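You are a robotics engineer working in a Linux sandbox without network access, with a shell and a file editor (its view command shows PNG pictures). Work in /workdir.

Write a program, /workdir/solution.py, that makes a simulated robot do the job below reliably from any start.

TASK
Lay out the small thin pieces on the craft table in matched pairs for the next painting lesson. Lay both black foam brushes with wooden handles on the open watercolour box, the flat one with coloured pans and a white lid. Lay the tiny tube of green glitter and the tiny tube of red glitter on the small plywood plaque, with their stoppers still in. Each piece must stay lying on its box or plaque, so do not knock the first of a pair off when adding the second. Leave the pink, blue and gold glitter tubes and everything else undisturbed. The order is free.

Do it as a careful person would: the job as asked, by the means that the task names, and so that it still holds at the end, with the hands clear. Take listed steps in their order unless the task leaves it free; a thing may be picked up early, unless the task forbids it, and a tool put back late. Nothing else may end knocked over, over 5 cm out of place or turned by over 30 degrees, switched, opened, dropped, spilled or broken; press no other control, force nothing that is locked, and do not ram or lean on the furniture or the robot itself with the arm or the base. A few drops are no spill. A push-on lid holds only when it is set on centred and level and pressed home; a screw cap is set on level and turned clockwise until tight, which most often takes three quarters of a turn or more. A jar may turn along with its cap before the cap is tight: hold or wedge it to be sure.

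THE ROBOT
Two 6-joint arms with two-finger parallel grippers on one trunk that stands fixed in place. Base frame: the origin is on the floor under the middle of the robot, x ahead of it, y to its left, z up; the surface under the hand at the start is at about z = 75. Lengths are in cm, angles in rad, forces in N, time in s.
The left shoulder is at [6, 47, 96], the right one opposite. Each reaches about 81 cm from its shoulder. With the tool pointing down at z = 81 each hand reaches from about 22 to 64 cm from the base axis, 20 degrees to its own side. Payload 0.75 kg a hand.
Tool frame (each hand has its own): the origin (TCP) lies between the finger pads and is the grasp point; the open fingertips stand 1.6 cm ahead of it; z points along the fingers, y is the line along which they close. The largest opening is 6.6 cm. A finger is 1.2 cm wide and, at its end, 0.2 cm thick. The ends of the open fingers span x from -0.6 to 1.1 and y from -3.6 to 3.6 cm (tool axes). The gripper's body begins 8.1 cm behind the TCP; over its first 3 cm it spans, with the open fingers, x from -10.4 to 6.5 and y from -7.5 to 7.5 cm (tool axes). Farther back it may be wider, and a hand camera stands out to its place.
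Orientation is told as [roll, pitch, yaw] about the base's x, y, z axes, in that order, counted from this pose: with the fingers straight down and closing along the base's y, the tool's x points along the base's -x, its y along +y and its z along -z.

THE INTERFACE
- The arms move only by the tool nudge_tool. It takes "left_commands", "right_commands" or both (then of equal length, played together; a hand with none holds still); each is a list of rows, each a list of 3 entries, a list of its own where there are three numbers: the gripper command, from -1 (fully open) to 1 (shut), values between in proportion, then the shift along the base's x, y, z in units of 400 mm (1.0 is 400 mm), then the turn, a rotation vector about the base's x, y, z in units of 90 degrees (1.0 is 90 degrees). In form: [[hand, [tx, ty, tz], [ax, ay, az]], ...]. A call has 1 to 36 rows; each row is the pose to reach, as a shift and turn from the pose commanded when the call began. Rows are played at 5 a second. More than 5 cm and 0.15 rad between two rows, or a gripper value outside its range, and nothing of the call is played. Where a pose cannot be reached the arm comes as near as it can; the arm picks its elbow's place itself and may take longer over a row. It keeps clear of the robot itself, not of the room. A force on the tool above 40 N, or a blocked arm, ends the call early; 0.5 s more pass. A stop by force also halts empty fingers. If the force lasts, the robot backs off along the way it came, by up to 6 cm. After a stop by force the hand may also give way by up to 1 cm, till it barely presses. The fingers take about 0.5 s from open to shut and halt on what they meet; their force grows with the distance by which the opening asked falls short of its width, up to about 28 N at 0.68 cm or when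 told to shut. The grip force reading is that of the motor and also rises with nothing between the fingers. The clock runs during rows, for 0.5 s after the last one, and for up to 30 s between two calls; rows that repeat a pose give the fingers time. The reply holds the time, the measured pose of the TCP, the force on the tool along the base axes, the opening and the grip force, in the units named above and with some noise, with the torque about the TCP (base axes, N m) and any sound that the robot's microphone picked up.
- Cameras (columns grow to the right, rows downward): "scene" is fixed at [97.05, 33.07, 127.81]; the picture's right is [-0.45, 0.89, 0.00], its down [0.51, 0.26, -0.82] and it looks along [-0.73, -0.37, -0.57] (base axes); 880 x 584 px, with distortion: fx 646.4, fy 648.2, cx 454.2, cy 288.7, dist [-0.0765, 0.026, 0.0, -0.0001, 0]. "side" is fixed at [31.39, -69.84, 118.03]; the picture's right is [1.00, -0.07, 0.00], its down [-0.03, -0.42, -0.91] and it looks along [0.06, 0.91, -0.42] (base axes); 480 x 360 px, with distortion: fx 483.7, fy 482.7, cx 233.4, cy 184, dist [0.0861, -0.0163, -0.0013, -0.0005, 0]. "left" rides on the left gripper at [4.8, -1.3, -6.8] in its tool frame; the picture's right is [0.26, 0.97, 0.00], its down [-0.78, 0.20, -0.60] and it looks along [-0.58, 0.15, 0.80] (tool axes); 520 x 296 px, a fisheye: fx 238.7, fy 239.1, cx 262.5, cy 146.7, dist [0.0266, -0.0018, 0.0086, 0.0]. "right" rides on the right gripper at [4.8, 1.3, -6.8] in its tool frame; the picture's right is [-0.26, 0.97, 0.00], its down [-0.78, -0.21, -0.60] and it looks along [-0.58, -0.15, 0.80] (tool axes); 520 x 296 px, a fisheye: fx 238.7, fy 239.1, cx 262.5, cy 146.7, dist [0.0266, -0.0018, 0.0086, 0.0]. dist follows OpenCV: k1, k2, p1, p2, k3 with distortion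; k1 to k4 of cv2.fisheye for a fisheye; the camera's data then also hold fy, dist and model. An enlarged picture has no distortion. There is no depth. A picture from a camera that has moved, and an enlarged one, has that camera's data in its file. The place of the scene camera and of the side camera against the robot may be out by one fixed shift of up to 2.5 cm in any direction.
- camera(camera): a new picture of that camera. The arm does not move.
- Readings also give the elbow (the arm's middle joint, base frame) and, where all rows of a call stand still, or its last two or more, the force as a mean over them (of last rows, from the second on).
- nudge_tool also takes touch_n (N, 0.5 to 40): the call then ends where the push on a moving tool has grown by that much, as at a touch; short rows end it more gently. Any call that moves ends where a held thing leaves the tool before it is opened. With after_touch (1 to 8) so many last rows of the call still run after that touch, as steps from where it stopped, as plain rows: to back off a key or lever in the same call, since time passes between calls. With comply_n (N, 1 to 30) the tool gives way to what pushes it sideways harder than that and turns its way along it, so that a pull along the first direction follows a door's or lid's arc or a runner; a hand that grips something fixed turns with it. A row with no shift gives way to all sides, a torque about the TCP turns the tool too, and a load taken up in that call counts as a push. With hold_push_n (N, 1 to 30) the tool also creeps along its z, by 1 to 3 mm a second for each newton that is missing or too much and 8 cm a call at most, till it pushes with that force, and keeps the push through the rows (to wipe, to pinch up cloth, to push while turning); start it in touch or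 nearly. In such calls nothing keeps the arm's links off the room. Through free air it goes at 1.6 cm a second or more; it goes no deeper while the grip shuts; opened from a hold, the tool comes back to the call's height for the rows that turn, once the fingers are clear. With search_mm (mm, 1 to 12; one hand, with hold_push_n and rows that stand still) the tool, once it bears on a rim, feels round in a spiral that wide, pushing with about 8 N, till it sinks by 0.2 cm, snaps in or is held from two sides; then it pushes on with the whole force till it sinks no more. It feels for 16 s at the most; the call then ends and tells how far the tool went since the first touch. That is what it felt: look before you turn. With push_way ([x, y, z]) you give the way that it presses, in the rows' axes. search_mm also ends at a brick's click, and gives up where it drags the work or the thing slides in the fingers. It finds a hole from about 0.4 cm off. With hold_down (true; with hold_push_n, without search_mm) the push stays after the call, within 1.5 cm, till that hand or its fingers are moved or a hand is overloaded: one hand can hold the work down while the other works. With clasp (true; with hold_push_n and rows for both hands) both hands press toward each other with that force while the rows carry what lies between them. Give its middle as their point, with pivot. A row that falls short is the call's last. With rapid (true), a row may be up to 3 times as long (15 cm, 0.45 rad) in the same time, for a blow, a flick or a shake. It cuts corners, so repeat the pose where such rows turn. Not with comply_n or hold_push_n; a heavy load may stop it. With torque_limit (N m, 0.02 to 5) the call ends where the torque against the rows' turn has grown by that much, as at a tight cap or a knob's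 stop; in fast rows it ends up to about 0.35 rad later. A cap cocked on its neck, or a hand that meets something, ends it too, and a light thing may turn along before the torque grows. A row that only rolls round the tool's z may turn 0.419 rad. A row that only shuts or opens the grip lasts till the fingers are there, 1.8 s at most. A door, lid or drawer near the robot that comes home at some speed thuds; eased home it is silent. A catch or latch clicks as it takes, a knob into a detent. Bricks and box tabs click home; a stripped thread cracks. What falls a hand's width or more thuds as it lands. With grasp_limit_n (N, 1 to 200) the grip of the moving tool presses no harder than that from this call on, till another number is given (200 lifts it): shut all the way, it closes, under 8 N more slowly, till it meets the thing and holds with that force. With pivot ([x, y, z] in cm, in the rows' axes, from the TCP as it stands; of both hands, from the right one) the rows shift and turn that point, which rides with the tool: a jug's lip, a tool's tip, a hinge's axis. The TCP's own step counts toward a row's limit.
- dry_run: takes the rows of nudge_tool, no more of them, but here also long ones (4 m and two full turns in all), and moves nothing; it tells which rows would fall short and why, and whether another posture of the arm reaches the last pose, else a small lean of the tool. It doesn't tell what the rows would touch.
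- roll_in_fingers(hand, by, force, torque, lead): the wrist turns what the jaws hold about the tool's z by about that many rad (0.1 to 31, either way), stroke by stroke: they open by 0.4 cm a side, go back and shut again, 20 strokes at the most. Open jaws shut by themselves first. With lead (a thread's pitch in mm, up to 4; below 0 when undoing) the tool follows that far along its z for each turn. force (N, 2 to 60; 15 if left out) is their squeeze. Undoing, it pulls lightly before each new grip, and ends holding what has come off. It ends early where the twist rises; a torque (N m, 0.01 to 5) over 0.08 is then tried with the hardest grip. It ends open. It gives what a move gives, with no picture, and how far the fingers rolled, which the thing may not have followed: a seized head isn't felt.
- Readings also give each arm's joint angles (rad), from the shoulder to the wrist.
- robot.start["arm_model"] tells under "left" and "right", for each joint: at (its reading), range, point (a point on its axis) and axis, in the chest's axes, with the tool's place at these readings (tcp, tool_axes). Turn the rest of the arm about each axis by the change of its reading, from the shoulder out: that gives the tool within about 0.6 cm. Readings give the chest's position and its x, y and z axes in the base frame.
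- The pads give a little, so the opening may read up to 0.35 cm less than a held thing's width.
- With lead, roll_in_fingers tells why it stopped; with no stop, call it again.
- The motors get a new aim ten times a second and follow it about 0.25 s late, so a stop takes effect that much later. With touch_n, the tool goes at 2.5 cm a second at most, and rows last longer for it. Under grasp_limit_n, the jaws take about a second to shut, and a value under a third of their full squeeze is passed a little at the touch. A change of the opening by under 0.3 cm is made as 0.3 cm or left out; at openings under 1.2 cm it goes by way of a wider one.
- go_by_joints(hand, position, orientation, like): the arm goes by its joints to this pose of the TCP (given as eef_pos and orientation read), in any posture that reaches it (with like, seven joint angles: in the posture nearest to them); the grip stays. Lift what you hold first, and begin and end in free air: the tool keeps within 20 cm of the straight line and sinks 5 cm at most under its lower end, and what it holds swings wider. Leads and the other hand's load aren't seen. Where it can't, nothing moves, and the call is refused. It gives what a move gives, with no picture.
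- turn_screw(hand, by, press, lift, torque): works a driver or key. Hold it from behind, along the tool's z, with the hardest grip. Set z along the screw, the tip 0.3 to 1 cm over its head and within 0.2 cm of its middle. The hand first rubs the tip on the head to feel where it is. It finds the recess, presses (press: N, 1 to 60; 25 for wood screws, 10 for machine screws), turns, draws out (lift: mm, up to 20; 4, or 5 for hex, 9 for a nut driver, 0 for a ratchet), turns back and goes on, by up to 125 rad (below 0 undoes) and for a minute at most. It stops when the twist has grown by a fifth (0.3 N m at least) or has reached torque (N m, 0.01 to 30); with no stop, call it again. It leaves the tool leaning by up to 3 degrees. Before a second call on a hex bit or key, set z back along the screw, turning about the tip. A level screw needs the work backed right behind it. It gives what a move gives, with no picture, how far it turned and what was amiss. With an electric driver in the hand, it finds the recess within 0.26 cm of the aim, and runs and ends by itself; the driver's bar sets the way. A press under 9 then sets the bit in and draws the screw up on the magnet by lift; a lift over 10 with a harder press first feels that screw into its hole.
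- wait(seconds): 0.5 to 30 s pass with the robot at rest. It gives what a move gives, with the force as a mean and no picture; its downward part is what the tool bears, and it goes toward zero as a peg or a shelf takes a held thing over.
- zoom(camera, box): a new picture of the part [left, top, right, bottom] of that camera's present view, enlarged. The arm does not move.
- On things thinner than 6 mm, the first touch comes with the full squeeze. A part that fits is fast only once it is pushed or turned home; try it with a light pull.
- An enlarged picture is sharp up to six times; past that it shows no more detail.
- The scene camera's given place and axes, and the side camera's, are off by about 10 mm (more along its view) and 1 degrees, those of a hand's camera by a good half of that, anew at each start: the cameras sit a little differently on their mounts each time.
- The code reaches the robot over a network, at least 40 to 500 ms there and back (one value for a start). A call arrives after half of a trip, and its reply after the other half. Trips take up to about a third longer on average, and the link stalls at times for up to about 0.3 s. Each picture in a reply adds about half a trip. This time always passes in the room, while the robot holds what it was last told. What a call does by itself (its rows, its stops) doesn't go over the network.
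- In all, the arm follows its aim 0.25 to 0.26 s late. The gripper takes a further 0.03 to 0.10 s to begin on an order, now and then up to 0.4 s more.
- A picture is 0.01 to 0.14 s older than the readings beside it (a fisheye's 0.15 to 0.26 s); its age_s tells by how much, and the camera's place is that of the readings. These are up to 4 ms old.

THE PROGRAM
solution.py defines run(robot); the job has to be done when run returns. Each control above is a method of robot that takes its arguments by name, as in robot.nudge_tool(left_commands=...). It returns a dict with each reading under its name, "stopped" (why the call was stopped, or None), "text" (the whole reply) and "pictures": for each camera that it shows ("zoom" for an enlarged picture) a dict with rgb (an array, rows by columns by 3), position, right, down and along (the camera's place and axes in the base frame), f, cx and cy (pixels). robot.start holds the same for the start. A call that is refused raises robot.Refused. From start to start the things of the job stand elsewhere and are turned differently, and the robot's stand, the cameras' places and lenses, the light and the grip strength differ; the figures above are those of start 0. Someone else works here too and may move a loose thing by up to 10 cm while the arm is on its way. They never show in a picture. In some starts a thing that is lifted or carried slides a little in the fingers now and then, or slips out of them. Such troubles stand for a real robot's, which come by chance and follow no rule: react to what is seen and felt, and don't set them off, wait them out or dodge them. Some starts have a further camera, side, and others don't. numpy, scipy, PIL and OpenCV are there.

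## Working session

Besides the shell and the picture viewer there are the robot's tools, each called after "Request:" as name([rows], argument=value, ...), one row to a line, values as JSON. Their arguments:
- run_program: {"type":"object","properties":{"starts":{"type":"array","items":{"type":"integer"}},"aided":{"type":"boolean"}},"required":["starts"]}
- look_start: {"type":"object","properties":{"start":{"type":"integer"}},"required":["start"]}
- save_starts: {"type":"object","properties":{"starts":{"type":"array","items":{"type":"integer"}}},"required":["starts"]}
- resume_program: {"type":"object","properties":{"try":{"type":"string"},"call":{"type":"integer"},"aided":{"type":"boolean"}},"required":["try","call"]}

Start 0 reads:
time: 0.0
left_eef_pos: [34.15, 9.34, 101.21]
left_orientation: [0.011, 0.007, -0.002]
left_contact_force: [0.4, -0.5, 0.5]
left_ft_torque: [0.05, 0.07, 0.01]
left_width: 6.6
left_grip_force: 0.0
left_joint angles: [0.929, 0.403, 0.0, 1.169, 0.0, 1.583, 0.925]
left_elbow: [16.31, 33.19, 121.19]
right_eef_pos: [38.23, -22.89, 96.67]
right_orientation: [-0.007, 0.007, 0.002]
right_contact_force: [0.5, -0.3, 0.7]
right_ft_torque: [0.0, 0.02, -0.05]
right_width: 6.6
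right_grip_force: 0.2
right_joint angles: [0.642, 0.188, 0.0, 1.642, 0.0, 1.321, 0.641]
right_elbow: [15.21, -40.09, 124.4]
chest position: [0.01, -0.01, 96.0]
chest axes: [[1.0, 0.0, 0.0], [0.0, 1.0, 0.0], [0.0, 0.0, 1.0]]
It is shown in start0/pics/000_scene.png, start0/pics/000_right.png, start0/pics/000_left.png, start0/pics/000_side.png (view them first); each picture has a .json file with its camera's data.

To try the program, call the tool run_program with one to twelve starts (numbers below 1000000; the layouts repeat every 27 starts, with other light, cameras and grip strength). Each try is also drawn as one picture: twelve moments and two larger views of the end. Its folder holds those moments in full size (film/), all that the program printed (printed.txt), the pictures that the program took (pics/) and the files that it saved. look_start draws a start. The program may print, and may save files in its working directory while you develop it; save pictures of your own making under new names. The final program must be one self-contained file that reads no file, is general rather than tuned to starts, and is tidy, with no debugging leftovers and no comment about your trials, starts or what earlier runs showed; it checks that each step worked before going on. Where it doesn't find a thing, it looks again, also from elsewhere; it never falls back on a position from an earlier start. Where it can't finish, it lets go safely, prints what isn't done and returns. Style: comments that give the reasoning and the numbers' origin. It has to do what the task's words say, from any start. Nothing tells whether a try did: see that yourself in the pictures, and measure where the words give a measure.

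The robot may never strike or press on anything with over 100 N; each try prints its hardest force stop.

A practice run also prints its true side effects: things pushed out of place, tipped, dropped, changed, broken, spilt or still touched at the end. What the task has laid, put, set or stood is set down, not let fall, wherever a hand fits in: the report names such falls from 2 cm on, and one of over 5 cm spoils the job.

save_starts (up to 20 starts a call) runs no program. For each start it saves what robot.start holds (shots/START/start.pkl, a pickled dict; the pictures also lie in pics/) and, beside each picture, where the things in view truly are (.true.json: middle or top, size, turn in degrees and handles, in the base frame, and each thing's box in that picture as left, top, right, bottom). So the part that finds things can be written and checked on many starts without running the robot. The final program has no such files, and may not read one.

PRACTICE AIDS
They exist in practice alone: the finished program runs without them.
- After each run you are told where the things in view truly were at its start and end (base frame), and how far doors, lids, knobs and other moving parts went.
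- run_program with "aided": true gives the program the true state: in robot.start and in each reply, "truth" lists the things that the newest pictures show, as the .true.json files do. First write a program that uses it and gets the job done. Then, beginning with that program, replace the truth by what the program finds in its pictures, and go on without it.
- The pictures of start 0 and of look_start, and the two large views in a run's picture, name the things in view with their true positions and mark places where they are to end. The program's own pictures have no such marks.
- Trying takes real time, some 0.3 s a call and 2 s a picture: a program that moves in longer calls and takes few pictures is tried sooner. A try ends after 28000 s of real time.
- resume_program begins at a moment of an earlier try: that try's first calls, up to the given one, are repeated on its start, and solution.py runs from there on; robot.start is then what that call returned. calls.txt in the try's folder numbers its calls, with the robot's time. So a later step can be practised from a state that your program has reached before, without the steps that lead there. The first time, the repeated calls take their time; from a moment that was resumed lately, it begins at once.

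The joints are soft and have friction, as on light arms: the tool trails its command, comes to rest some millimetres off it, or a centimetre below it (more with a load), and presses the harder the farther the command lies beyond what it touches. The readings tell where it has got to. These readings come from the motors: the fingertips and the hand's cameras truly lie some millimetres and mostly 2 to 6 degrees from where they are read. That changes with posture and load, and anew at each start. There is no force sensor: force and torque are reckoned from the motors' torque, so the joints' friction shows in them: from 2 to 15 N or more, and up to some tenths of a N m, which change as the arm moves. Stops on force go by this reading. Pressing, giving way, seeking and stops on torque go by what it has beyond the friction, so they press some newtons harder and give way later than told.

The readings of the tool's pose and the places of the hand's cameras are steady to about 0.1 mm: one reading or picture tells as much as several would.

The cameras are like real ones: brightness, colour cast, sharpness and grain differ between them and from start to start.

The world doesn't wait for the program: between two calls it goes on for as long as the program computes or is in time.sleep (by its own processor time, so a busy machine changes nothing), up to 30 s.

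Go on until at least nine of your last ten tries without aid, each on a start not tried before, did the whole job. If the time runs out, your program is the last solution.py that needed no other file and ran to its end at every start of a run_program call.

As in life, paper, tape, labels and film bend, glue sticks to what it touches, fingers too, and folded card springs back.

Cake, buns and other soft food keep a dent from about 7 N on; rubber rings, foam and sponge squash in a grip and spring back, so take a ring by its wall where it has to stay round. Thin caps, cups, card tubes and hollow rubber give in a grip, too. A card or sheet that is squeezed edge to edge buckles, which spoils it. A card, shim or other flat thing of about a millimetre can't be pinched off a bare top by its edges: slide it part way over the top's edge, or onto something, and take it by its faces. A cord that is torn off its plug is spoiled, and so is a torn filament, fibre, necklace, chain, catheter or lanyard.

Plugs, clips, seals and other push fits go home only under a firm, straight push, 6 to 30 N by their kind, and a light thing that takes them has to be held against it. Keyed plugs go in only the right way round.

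```bash
cd /workdir; ls -laR . | head -50; cat start0/pics/*.json; nproc; free -g; python3 -c "import cv2, scipy, numpy, PIL; print(cv2.__version__, scipy.__version__, numpy.__version__)"; pip list 2>/dev/null
```

```text
.:
total 16
drwxr-xr-x  4 agent agent 4096 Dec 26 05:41 .
drwxr-xr-x 22 root  root  4096 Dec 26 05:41 ..
drwxr-xr-x  2 agent agent 4096 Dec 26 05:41 pics
drwxr-xr-x  3 agent agent 4096 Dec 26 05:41 start0

./pics:
total 8
drwxr-xr-x 2 agent agent 4096 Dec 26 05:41 .
drwxr-xr-x 4 agent agent 4096 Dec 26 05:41 ..

./start0:
total 12
drwxr-xr-x 3 agent agent 4096 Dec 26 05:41 .
drwxr-xr-x 4 agent agent 4096 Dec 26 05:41 ..
drwxr-xr-x 2 agent agent 4096 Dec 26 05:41 pics

./start0/pics:
total 1472
drwxr-xr-x 2 agent agent   4096 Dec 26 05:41 .
drwxr-xr-x 3 agent agent   4096 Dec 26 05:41 ..
-rw-r--r-- 1 agent agent    266 Jan  1  1970 000_left.json
-rw-r--r-- 1 agent agent 262380 Jan  1  1970 000_left.png
-rw-r--r-- 1 agent agent    270 Jan  1  1970 000_right.json
-rw-r--r-- 1 agent agent 282383 Jan  1  1970 000_right.png
-rw-r--r-- 1 agent agent    269 Jan  1  1970 000_scene.json
-rw-r--r-- 1 agent agent 638345 Jan  1  1970 000_scene.png
-rw-r--r-- 1 agent agent    276 Jan  1  1970 000_side.json
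-rw-r--r-- 1 agent agent 291780 Jan  1  1970 000_side.png
{"position": [29.4, 8.09, 107.97], "right": [-0.2534, 0.9673, 0.0115], "down": [0.7799, 0.1972, 0.594], "along": [0.5724, 0.1595, -0.8044], "f": 238.7, "cx": 262.5, "cy": 146.7, "fy": 239.1, "dist": [0.0266, -0.0018, 0.0086, 0.0], "model": "fisheye", "age_s": 0.244}{"position": [33.53, -21.57, 103.5], "right": [0.2545, 0.9671, -0.0078], "down": [0.7791, -0.2002, 0.594], "along": [0.5728, -0.1572, -0.8044], "f": 238.7, "cx": 262.5, "cy": 146.7, "fy": 239.1, "dist": [0.0266, -0.0018, 0.0086, 0.0], "model": "fisheye", "age_s": 0.182}{"position": [97.05, 33.07, 127.81], "right": [-0.4549, 0.8905, 0.0], "down": [0.5072, 0.2591, -0.822], "along": [-0.732, -0.3739, -0.5695], "f": 646.4, "cx": 454.2, "cy": 288.7, "fy": 648.2, "dist": [-0.0765, 0.026, 0.0, -0.0001, 0], "model": "radial", "age_s": 0.019}{"position": [31.39, -69.84, 118.03], "right": [0.9978, -0.0667, 0.0], "down": [-0.0278, -0.4162, -0.9088], "along": [0.0606, 0.9068, -0.4172], "f": 483.7, "cx": 233.4, "cy": 184.0, "fy": 482.7, "dist": [0.0861, -0.0163, -0.0013, -0.0005, 0], "model": "radial", "age_s": 0.05}2
               total        used        free      shared  buff/cache   available
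Mem:               3           0           3           0           0           3
Swap:              0           0           0
4.12.0 1.16.1 2.3.5
```

View /workdir/start0/pics/000_scene.png

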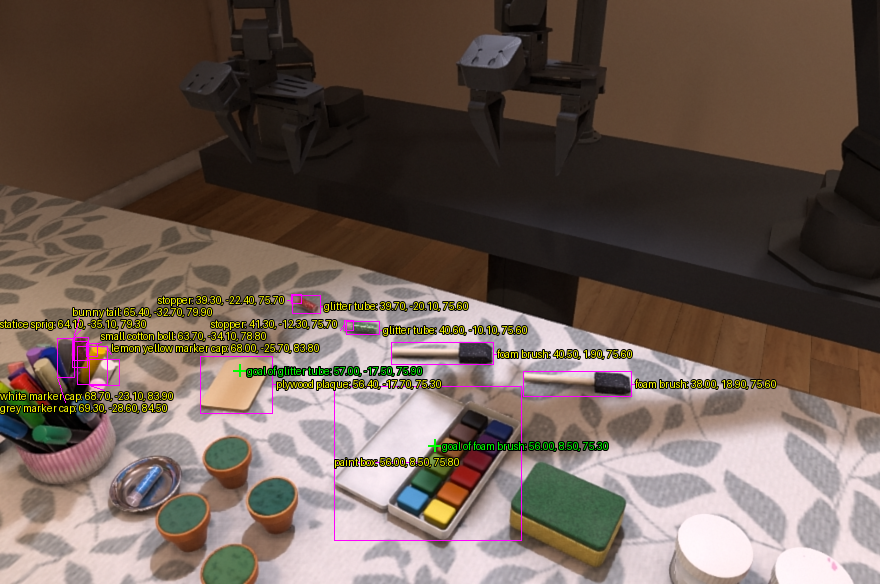

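View /workdir/start0/pics/000_right.png

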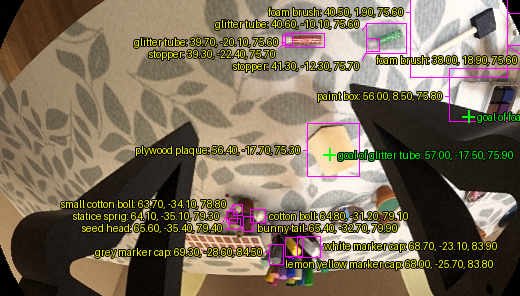

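View /workdir/start0/pics/000_left.png

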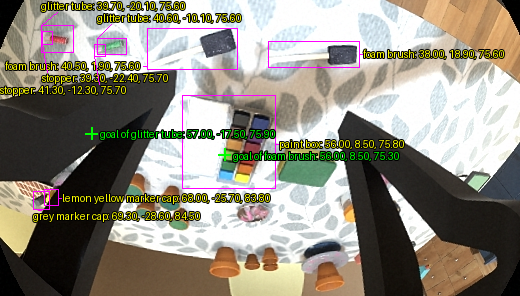

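View /workdir/start0/pics/000_side.png

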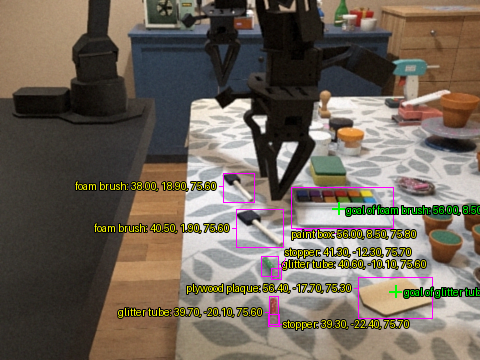

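Request:
save_starts(starts=[0,1,2,3,4,5,6,7,8,9,10,11,12,13,14,15,16,17,18,19])

```text
shots/0: start.pkl, pics/000_scene.true.json, pics/000_right.true.json, pics/000_left.true.json, pics/000_side.true.json
shots/1: start.pkl, pics/000_scene.true.json, pics/000_right.true.json, pics/000_left.true.json, pics/000_side.true.json
shots/2: start.pkl, pics/000_scene.true.json, pics/000_right.true.json, pics/000_left.true.json, pics/000_side.true.json
shots/3: start.pkl, pics/000_scene.true.json, pics/000_right.true.json, pics/000_left.true.json, pics/000_side.true.json
shots/4: start.pkl, pics/000_scene.true.json, pics/000_right.true.json, pics/000_left.true.json, pics/000_side.true.json
shots/5: start.pkl, pics/000_scene.true.json, pics/000_right.true.json, pics/000_left.true.json, pics/000_side.true.json
shots/6: start.pkl, pics/000_scene.true.json, pics/000_right.true.json, pics/000_left.true.json, pics/000_side.true.json
shots/7: start.pkl, pics/000_scene.true.json, pics/000_right.true.json, pics/000_left.true.json, pics/000_side.true.json
shots/8: start.pkl, pics/000_scene.true.json, pics/000_right.true.json, pics/000_left.true.json, pics/000_side.true.json
shots/9: start.pkl, pics/000_scene.true.json, pics/000_right.true.json, pics/000_left.true.json, pics/000_side.true.json
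shots/10: start.pkl, pics/000_scene.true.json, pics/000_right.true.json, pics/000_left.true.json, pics/000_side.true.json
shots/11: start.pkl, pics/000_scene.true.json, pics/000_right.true.json, pics/000_left.true.json, pics/000_side.true.json
shots/12: start.pkl, pics/000_scene.true.json, pics/000_right.true.json, pics/000_left.true.json, pics/000_side.true.json
shots/13: start.pkl, pics/000_scene.true.json, pics/000_right.true.json, pics/000_left.true.json, pics/000_side.true.json
shots/14: start.pkl, pics/000_scene.true.json, pics/000_right.true.json, pics/000_left.true.json, pics/000_side.true.json
shots/15: start.pkl, pics/000_scene.true.json, pics/000_right.true.json, pics/000_left.true.json, pics/000_side.true.json
shots/16: start.pkl, pics/000_scene.true.json, pics/000_right.true.json, pics/000_left.true.json, pics/000_side.true.json
shots/17: start.pkl, pics/000_scene.true.json, pics/000_right.true.json, pics/000_left.true.json, pics/000_side.true.json
shots/18: start.pkl, pics/000_scene.true.json, pics/000_right.true.json, pics/000_left.true.json, pics/000_side.true.json
shots/19: start.pkl, pics/000_scene.true.json, pics/000_right.true.json, pics/000_left.true.json, pics/000_side.true.json
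```

```bash
cd /workdir; ls -R shots/0; cat shots/0/pics/000_scene.true.json; echo; python3 -c "
import pickle
d=pickle.load(open('shots/0/start.pkl','rb'))
for k,v in d.items():
    if k=='pictures':
        for c,p in v.items():
            print(c,{kk:(vv if kk!='rgb' else vv.shape) for kk,vv in p.items()})
    else: print(k,repr(v))
"
```

```text
shots/0:
pics
start.pkl

shots/0/pics:
000_left.json
000_left.png
000_left.true.json
000_right.json
000_right.png
000_right.true.json
000_scene.json
000_scene.png
000_scene.true.json
000_side.json
000_side.png
000_side.true.json
{"time_s": 0.0, "things": [{"name": "foam brush", "centre": [40.5, 1.9, 75.6], "size": [12.8, 2.8, 1.2], "yaw": -65.0, "tilt": 0, "foot_top_z": [75.0, 76.2], "box": [391, 342, 493, 364]}, {"name": "paint box", "centre": [56.0, 8.5, 75.8], "size": [16.5, 13.4, 1.6], "yaw": 176.0, "tilt": 0, "foot_top_z": [75.0, 76.6], "box": [334, 386, 521, 540]}, {"name": "foam brush", "centre": [38.0, 18.9, 75.6], "size": [12.8, 2.5, 1.2], "yaw": -72.0, "tilt": 1, "foot_top_z": [74.8, 76.3], "box": [523, 371, 631, 396]}, {"name": "glitter tube", "centre": [40.6, -10.1, 75.6], "size": [1.2, 1.2, 4.4], "yaw": -170.0, "tilt": 89, "foot_top_z": [74.9, 76.4], "box": [346, 321, 379, 334]}, {"name": "plywood plaque", "centre": [56.4, -17.7, 75.3], "size": [9.2, 6.0, 0.6], "yaw": -161.0, "tilt": 0, "foot_top_z": [75.0, 75.6], "box": [200, 356, 272, 413]}, {"name": "glitter tube", "centre": [39.7, -20.1, 75.6], "size": [1.2, 1.2, 4.4], "yaw": 165.0, "tilt": 89, "foot_top_z": [74.9, 76.4], "box": [292, 295, 320, 313]}, {"name": "stopper", "centre": [39.3, -22.4, 75.7], "size": [1.4, 1.4, 0.2], "yaw": 165.0, "tilt": 89, "foot_top_z": [74.9, 76.5], "box": [291, 294, 301, 303]}, {"name": "stopper", "centre": [41.3, -12.3, 75.7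], "size": [1.4, 1.4, 0.2], "yaw": -170.0, "tilt": 89, "foot_top_z": [74.9, 76.5], "box": [344, 320, 353, 330]}, {"name": "lemon yellow marker cap", "centre": [68.0, -25.7, 83.8], "size": [1.8, 1.4, 4.0], "yaw": -175.0, "tilt": 36, "foot_top_z": [81.5, 86.1], "box": [77, 346, 107, 384]}, {"name": "small cotton boll", "centre": [63.7, -34.1, 78.8], "size": [2.4, 1.4, 1.9], "yaw": 180.0, "tilt": 0, "foot_top_z": [77.9, 79.8], "box": [86, 343, 97, 356]}, {"name": "cotton boll", "centre": [64.8, -31.2, 79.1], "size": [1.8, 2.6, 2.5], "yaw": -180.0, "tilt": 0, "foot_top_z": [77.9, 80.3]}, {"name": "statice sprig", "centre": [64.1, -35.1, 79.3], "size": [2.2, 1.6, 2.9], "yaw": 180.0, "tilt": 0, "foot_top_z": [77.9, 80.7], "box": [73, 337, 88, 360]}, {"name": "bunny tail", "centre": [65.4, -32.7, 79.9], "size": [1.2, 1.4, 4.0], "yaw": -180.0, "tilt": 0, "foot_top_z": [77.9, 81.8], "box": [72, 341, 87, 367]}, {"name": "white marker cap", "centre": [68.7, -23.1, 83.9], "size": [1.8, 1.4, 4.0], "yaw": 165.0, "tilt": 36, "foot_top_z": [81.6, 86.1], "box": [89, 359, 119, 385]}, {"name": "grey marker cap", "centre": [69.3, -28.6, 84.5], "size": [1.8, 1.4, 4.0], "yaw": -116.0, "tilt": 30, "foot_top_z": [82.2, 86.7], "box": [57, 338, 74, 377]}, {"name": "seed head", "centre": [65.6, -35.4, 79.4], "size": [1.4, 1.8, 3.1], "yaw": 180.0, "tilt": 0, "foot_top_z": [77.9, 80.9]}]}
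stopped None
text 'time: 0.0\nleft_eef_pos: [34.15, 9.34, 101.21]\nleft_orientation: [0.011, 0.007, -0.002]\nleft_contact_force: [0.4, -0.5, 0.5]\nleft_ft_torque: [0.05, 0.07, 0.01]\nleft_width: 6.6\nleft_grip_force: 0.0\nleft_joint angles: [0.929, 0.403, 0.0, 1.169, 0.0, 1.583, 0.925]\nleft_elbow: [16.31, 33.19, 121.19]\nright_eef_pos: [38.23, -22.89, 96.67]\nright_orientation: [-0.007, 0.007, 0.002]\nright_contact_force: [0.5, -0.3, 0.7]\nright_ft_torque: [0.0, 0.02, -0.05]\nright_width: 6.6\nright_grip_force: 0.2\nright_joint angles: [0.642, 0.188, 0.0, 1.642, 0.0, 1.321, 0.641]\nright_elbow: [15.21, -40.09, 124.4]\nchest position: [0.01, -0.01, 96.0]\nchest axes: [[1.0, 0.0, 0.0], [0.0, 1.0, 0.0], [0.0, 0.0, 1.0]]'
time 0.0
left_eef_pos [34.15, 9.34, 101.21]
left_orientation [0.011, 0.007, -0.002]
left_contact_force [0.4, -0.5, 0.5]
left_ft_torque [0.05, 0.07, 0.01]
left_width 6.6
left_grip_force 0.0
left_joint angles [0.929, 0.403, 0.0, 1.169, 0.0, 1.583, 0.925]
left_elbow [16.31, 33.19, 121.19]
right_eef_pos [38.23, -22.89, 96.67]
right_orientation [-0.007, 0.007, 0.002]
right_contact_force [0.5, -0.3, 0.7]
right_ft_torque [0.0, 0.02, -0.05]
right_width 6.6
right_grip_force 0.2
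right_joint angles [0.642, 0.188, 0.0, 1.642, 0.0, 1.321, 0.641]
right_elbow [15.21, -40.09, 124.4]
chest position [0.01, -0.01, 96.0]
chest axes [[1.0, 0.0, 0.0], [0.0, 1.0, 0.0], [0.0, 0.0, 1.0]]
scene {'position': array([ 97.05,  33.07, 127.81]), 'right': array([-0.4549,  0.8905,  0.    ]), 'down': array([ 0.5072,  0.2591, -0.822 ]), 'along': array([-0.732 , -0.3739, -0.5695]), 'f': 646.4, 'cx': 454.2, 'cy': 288.7, 'fy': 648.2, 'dist': array([-0.0765,  0.026 ,  0.    , -0.0001,  0.    ]), 'model': 'radial', 'age_s': 0.019, 'rgb': (584, 880, 3)}
right {'position': array([ 33.53, -21.57, 103.5 ]), 'right': array([ 0.2545,  0.9671, -0.0078]), 'down': array([ 0.7791, -0.2002,  0.594 ]), 'along': array([ 0.5728, -0.1572, -0.8044]), 'f': 238.7, 'cx': 262.5, 'cy': 146.7, 'fy': 239.1, 'dist': array([ 0.0266, -0.0018,  0.0086,  0.    ]), 'model': 'fisheye', 'age_s': 0.182, 'rgb': (296, 520, 3)}
left {'position': array([ 29.4 ,   8.09, 107.97]), 'right': array([-0.2534,  0.9673,  0.0115]), 'down': array([0.7799, 0.1972, 0.594 ]), 'along': array([ 0.5724,  0.1595, -0.8044]), 'f': 238.7, 'cx': 262.5, 'cy': 146.7, 'fy': 239.1, 'dist': array([ 0.0266, -0.0018,  0.0086,  0.    ]), 'model': 'fisheye', 'age_s': 0.244, 'rgb': (296, 520, 3)}
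side {'position': array([ 31.39, -69.84, 118.03]), 'right': array([ 0.9978, -0.0667,  0.    ]), 'down': array([-0.0278, -0.4162, -0.9088]), 'along': array([ 0.0606,  0.9068, -0.4172]), 'f': 483.7, 'cx': 233.4, 'cy': 184.0, 'fy': 482.7, 'dist': array([ 0.0861, -0.0163, -0.0013, -0.0005,  0.    ]), 'model': 'radial', 'age_s': 0.05, 'rgb': (360, 480, 3)}
arm_model {'left': {'at': [0.92886, 0.40387, 0.00017, 1.16902, 0.00035, 1.58214, 0.92555], 'range': [[-3.05433, 3.05433], [-1.81514, 1.22173], [0.0, 0.0], [0.03491, 3.10669], [-3.05433, 3.05433], [-1.8326, 2.19911], [-3.05433, 3.05433]], 'point': [[6.0, 47.0, -4.81], [6.0, 47.0, 0.0], [6.0, 47.0, 0.0], [16.34, 33.17, 25.25], [28.31, 17.15, 25.21], [34.3, 9.14, 25.19], [34.21, 9.25, 14.71]], 'axis': [[0.0, 0.0, -1.0], [0.801, 0.5987, 0.0], [0.0, 0.0, 0.0], [0.801, 0.5987, 0.0], [-0.5987, 0.801, 0.002], [0.801, 0.5987, -0.0004], [0.0083, -0.0106, 0.9999]], 'slides': [False, False, False, False, False, False, False], 'tcp': [34.14, 9.35, 5.21], 'tool_axes': [[-1.0, 0.0026, 0.0076], [0.0027, 0.9999, 0.0105], [-0.0075, 0.0106, -0.9999]]}, 'right': {'at': [0.6428, 0.18832, 0.0, 1.64218, -0.00035, 1.32087, 0.64036], 'range': [[-3.05433, 3.05433], [-1.81514, 1.22173], [0.0, 0.0], [0.03491, 3.10669], [-3.05433, 3.05433], [-1.8326, 2.19911], [-3.05433, 3.05433]], 'point': [[6.0, -47.0, -4.8], [6.0, -47.0, 0.0], [6.0, -47.0, 0.0], [15.18, -40.13, 28.35], [30.65, -28.54, 23.22], [38.39, -22.75, 20.65], [38.31, -22.81, 10.18]], 'axis': [[0.0, 0.0, 1.0], [-0.5994, 0.8004, 0.0], [0.0, 0.0, 0.0], [-0.5994, 0.8004, 0.0], [0.7736, 0.5793, -0.2568], [-0.5995, 0.8004, -0.0004], [-0.0076, -0.0062, -1.0]], 'slides': [False, False, False, False, False, False, False], 'tcp': [38.24, -22.87, 0.68], 'tool_axes': [[-1.0, -0.0017, 0.0068], [-0.0018, 1.0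, -0.0062], [-0.0068, -0.0062, -1.0]]}}
```

View /workdir/shots/0/pics/000_scene.png

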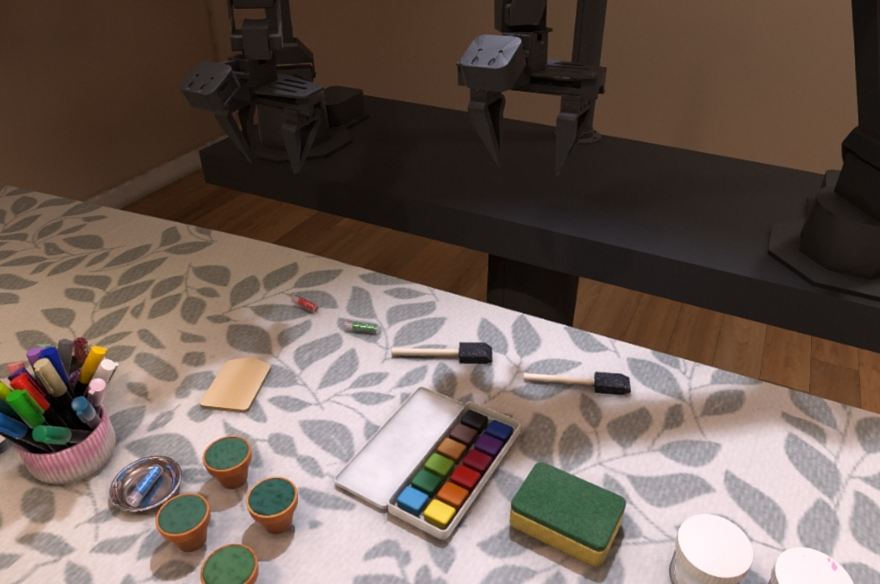

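Request:
save_starts(starts=[20,21,22,23,24,25,26,27,28,29,30,31,32,33,34,35,36,37,38,39])

```text
shots/20: start.pkl, pics/000_scene.true.json, pics/000_right.true.json, pics/000_left.true.json, pics/000_side.true.json
shots/21: start.pkl, pics/000_scene.true.json, pics/000_right.true.json, pics/000_left.true.json, pics/000_side.true.json
shots/22: start.pkl, pics/000_scene.true.json, pics/000_right.true.json, pics/000_left.true.json, pics/000_side.true.json
shots/23: start.pkl, pics/000_scene.true.json, pics/000_right.true.json, pics/000_left.true.json, pics/000_side.true.json
shots/24: start.pkl, pics/000_scene.true.json, pics/000_right.true.json, pics/000_left.true.json, pics/000_side.true.json
shots/25: start.pkl, pics/000_scene.true.json, pics/000_right.true.json, pics/000_left.true.json, pics/000_side.true.json
shots/26: start.pkl, pics/000_scene.true.json, pics/000_right.true.json, pics/000_left.true.json, pics/000_side.true.json
shots/27: start.pkl, pics/000_scene.true.json, pics/000_right.true.json, pics/000_left.true.json, pics/000_side.true.json
shots/28: start.pkl, pics/000_scene.true.json, pics/000_right.true.json, pics/000_left.true.json, pics/000_side.true.json
shots/29: start.pkl, pics/000_scene.true.json, pics/000_right.true.json, pics/000_left.true.json, pics/000_side.true.json
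shots/30: start.pkl, pics/000_scene.true.json, pics/000_right.true.json, pics/000_left.true.json, pics/000_side.true.json
shots/31: start.pkl, pics/000_scene.true.json, pics/000_right.true.json, pics/000_left.true.json, pics/000_side.true.json
shots/32: start.pkl, pics/000_scene.true.json, pics/000_right.true.json, pics/000_left.true.json, pics/000_side.true.json
shots/33: start.pkl, pics/000_scene.true.json, pics/000_right.true.json, pics/000_left.true.json, pics/000_side.true.json
shots/34: start.pkl, pics/000_scene.true.json, pics/000_right.true.json, pics/000_left.true.json, pics/000_side.true.json
shots/35: start.pkl, pics/000_scene.true.json, pics/000_right.true.json, pics/000_left.true.json, pics/000_side.true.json
shots/36: start.pkl, pics/000_scene.true.json, pics/000_right.true.json, pics/000_left.true.json, pics/000_side.true.json
shots/37: start.pkl, pics/000_scene.true.json, pics/000_right.true.json, pics/000_left.true.json, pics/000_side.true.json
shots/38: start.pkl, pics/000_scene.true.json, pics/000_right.true.json, pics/000_left.true.json, pics/000_side.true.json
shots/39: start.pkl, pics/000_scene.true.json, pics/000_right.true.json, pics/000_left.true.json, pics/000_side.true.json
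```

```bash
cd /workdir; mkdir -p dev view; cat > dev/montage.py <<'E'
import sys,cv2,numpy as np
def montage(paths,cols,scale,out,labels=None):
    ims=[]
    for i,p in enumerate(paths):
        im=cv2.imread(p) if isinstance(p,str) else p
        if im is None: im=np.zeros((100,100,3),np.uint8)
        im=cv2.resize(im,None,fx=scale,fy=scale,interpolation=cv2.INTER_AREA if scale<1 else cv2.INTER_CUBIC)
        if labels: cv2.putText(im,str(labels[i]),(4,16),0,0.55,(0,255,255),2)
        ims.append(im)
    h=max(i.shape[0] for i in ims);w=max(i.shape[1] for i in ims)
    rows=(len(ims)+cols-1)//cols
    M=np.zeros((rows*h,cols*w,3),np.uint8)
    for i,im in enumerate(ims):
        M[i//cols*h:i//cols*h+im.shape[0],i%cols*w:i%cols*w+im.shape[1]]=im
    cv2.imwrite(out,M)
E
python3 -c "
import sys; sys.path.insert(0,'dev')
from montage import *
montage([f'shots/{i}/pics/000_scene.png' for i in range(1,10)],3,0.7,'view/m1.png',list(range(1,10)))
montage([f'shots/{i}/pics/000_scene.png' for i in range(10,19)],3,0.7,'view/m2.png',list(range(10,19)))
montage([f'shots/{i}/pics/000_scene.png' for i in range(19,28)],3,0.7,'view/m3.png',list(range(19,28)))
"
```

```text
(no output)
```

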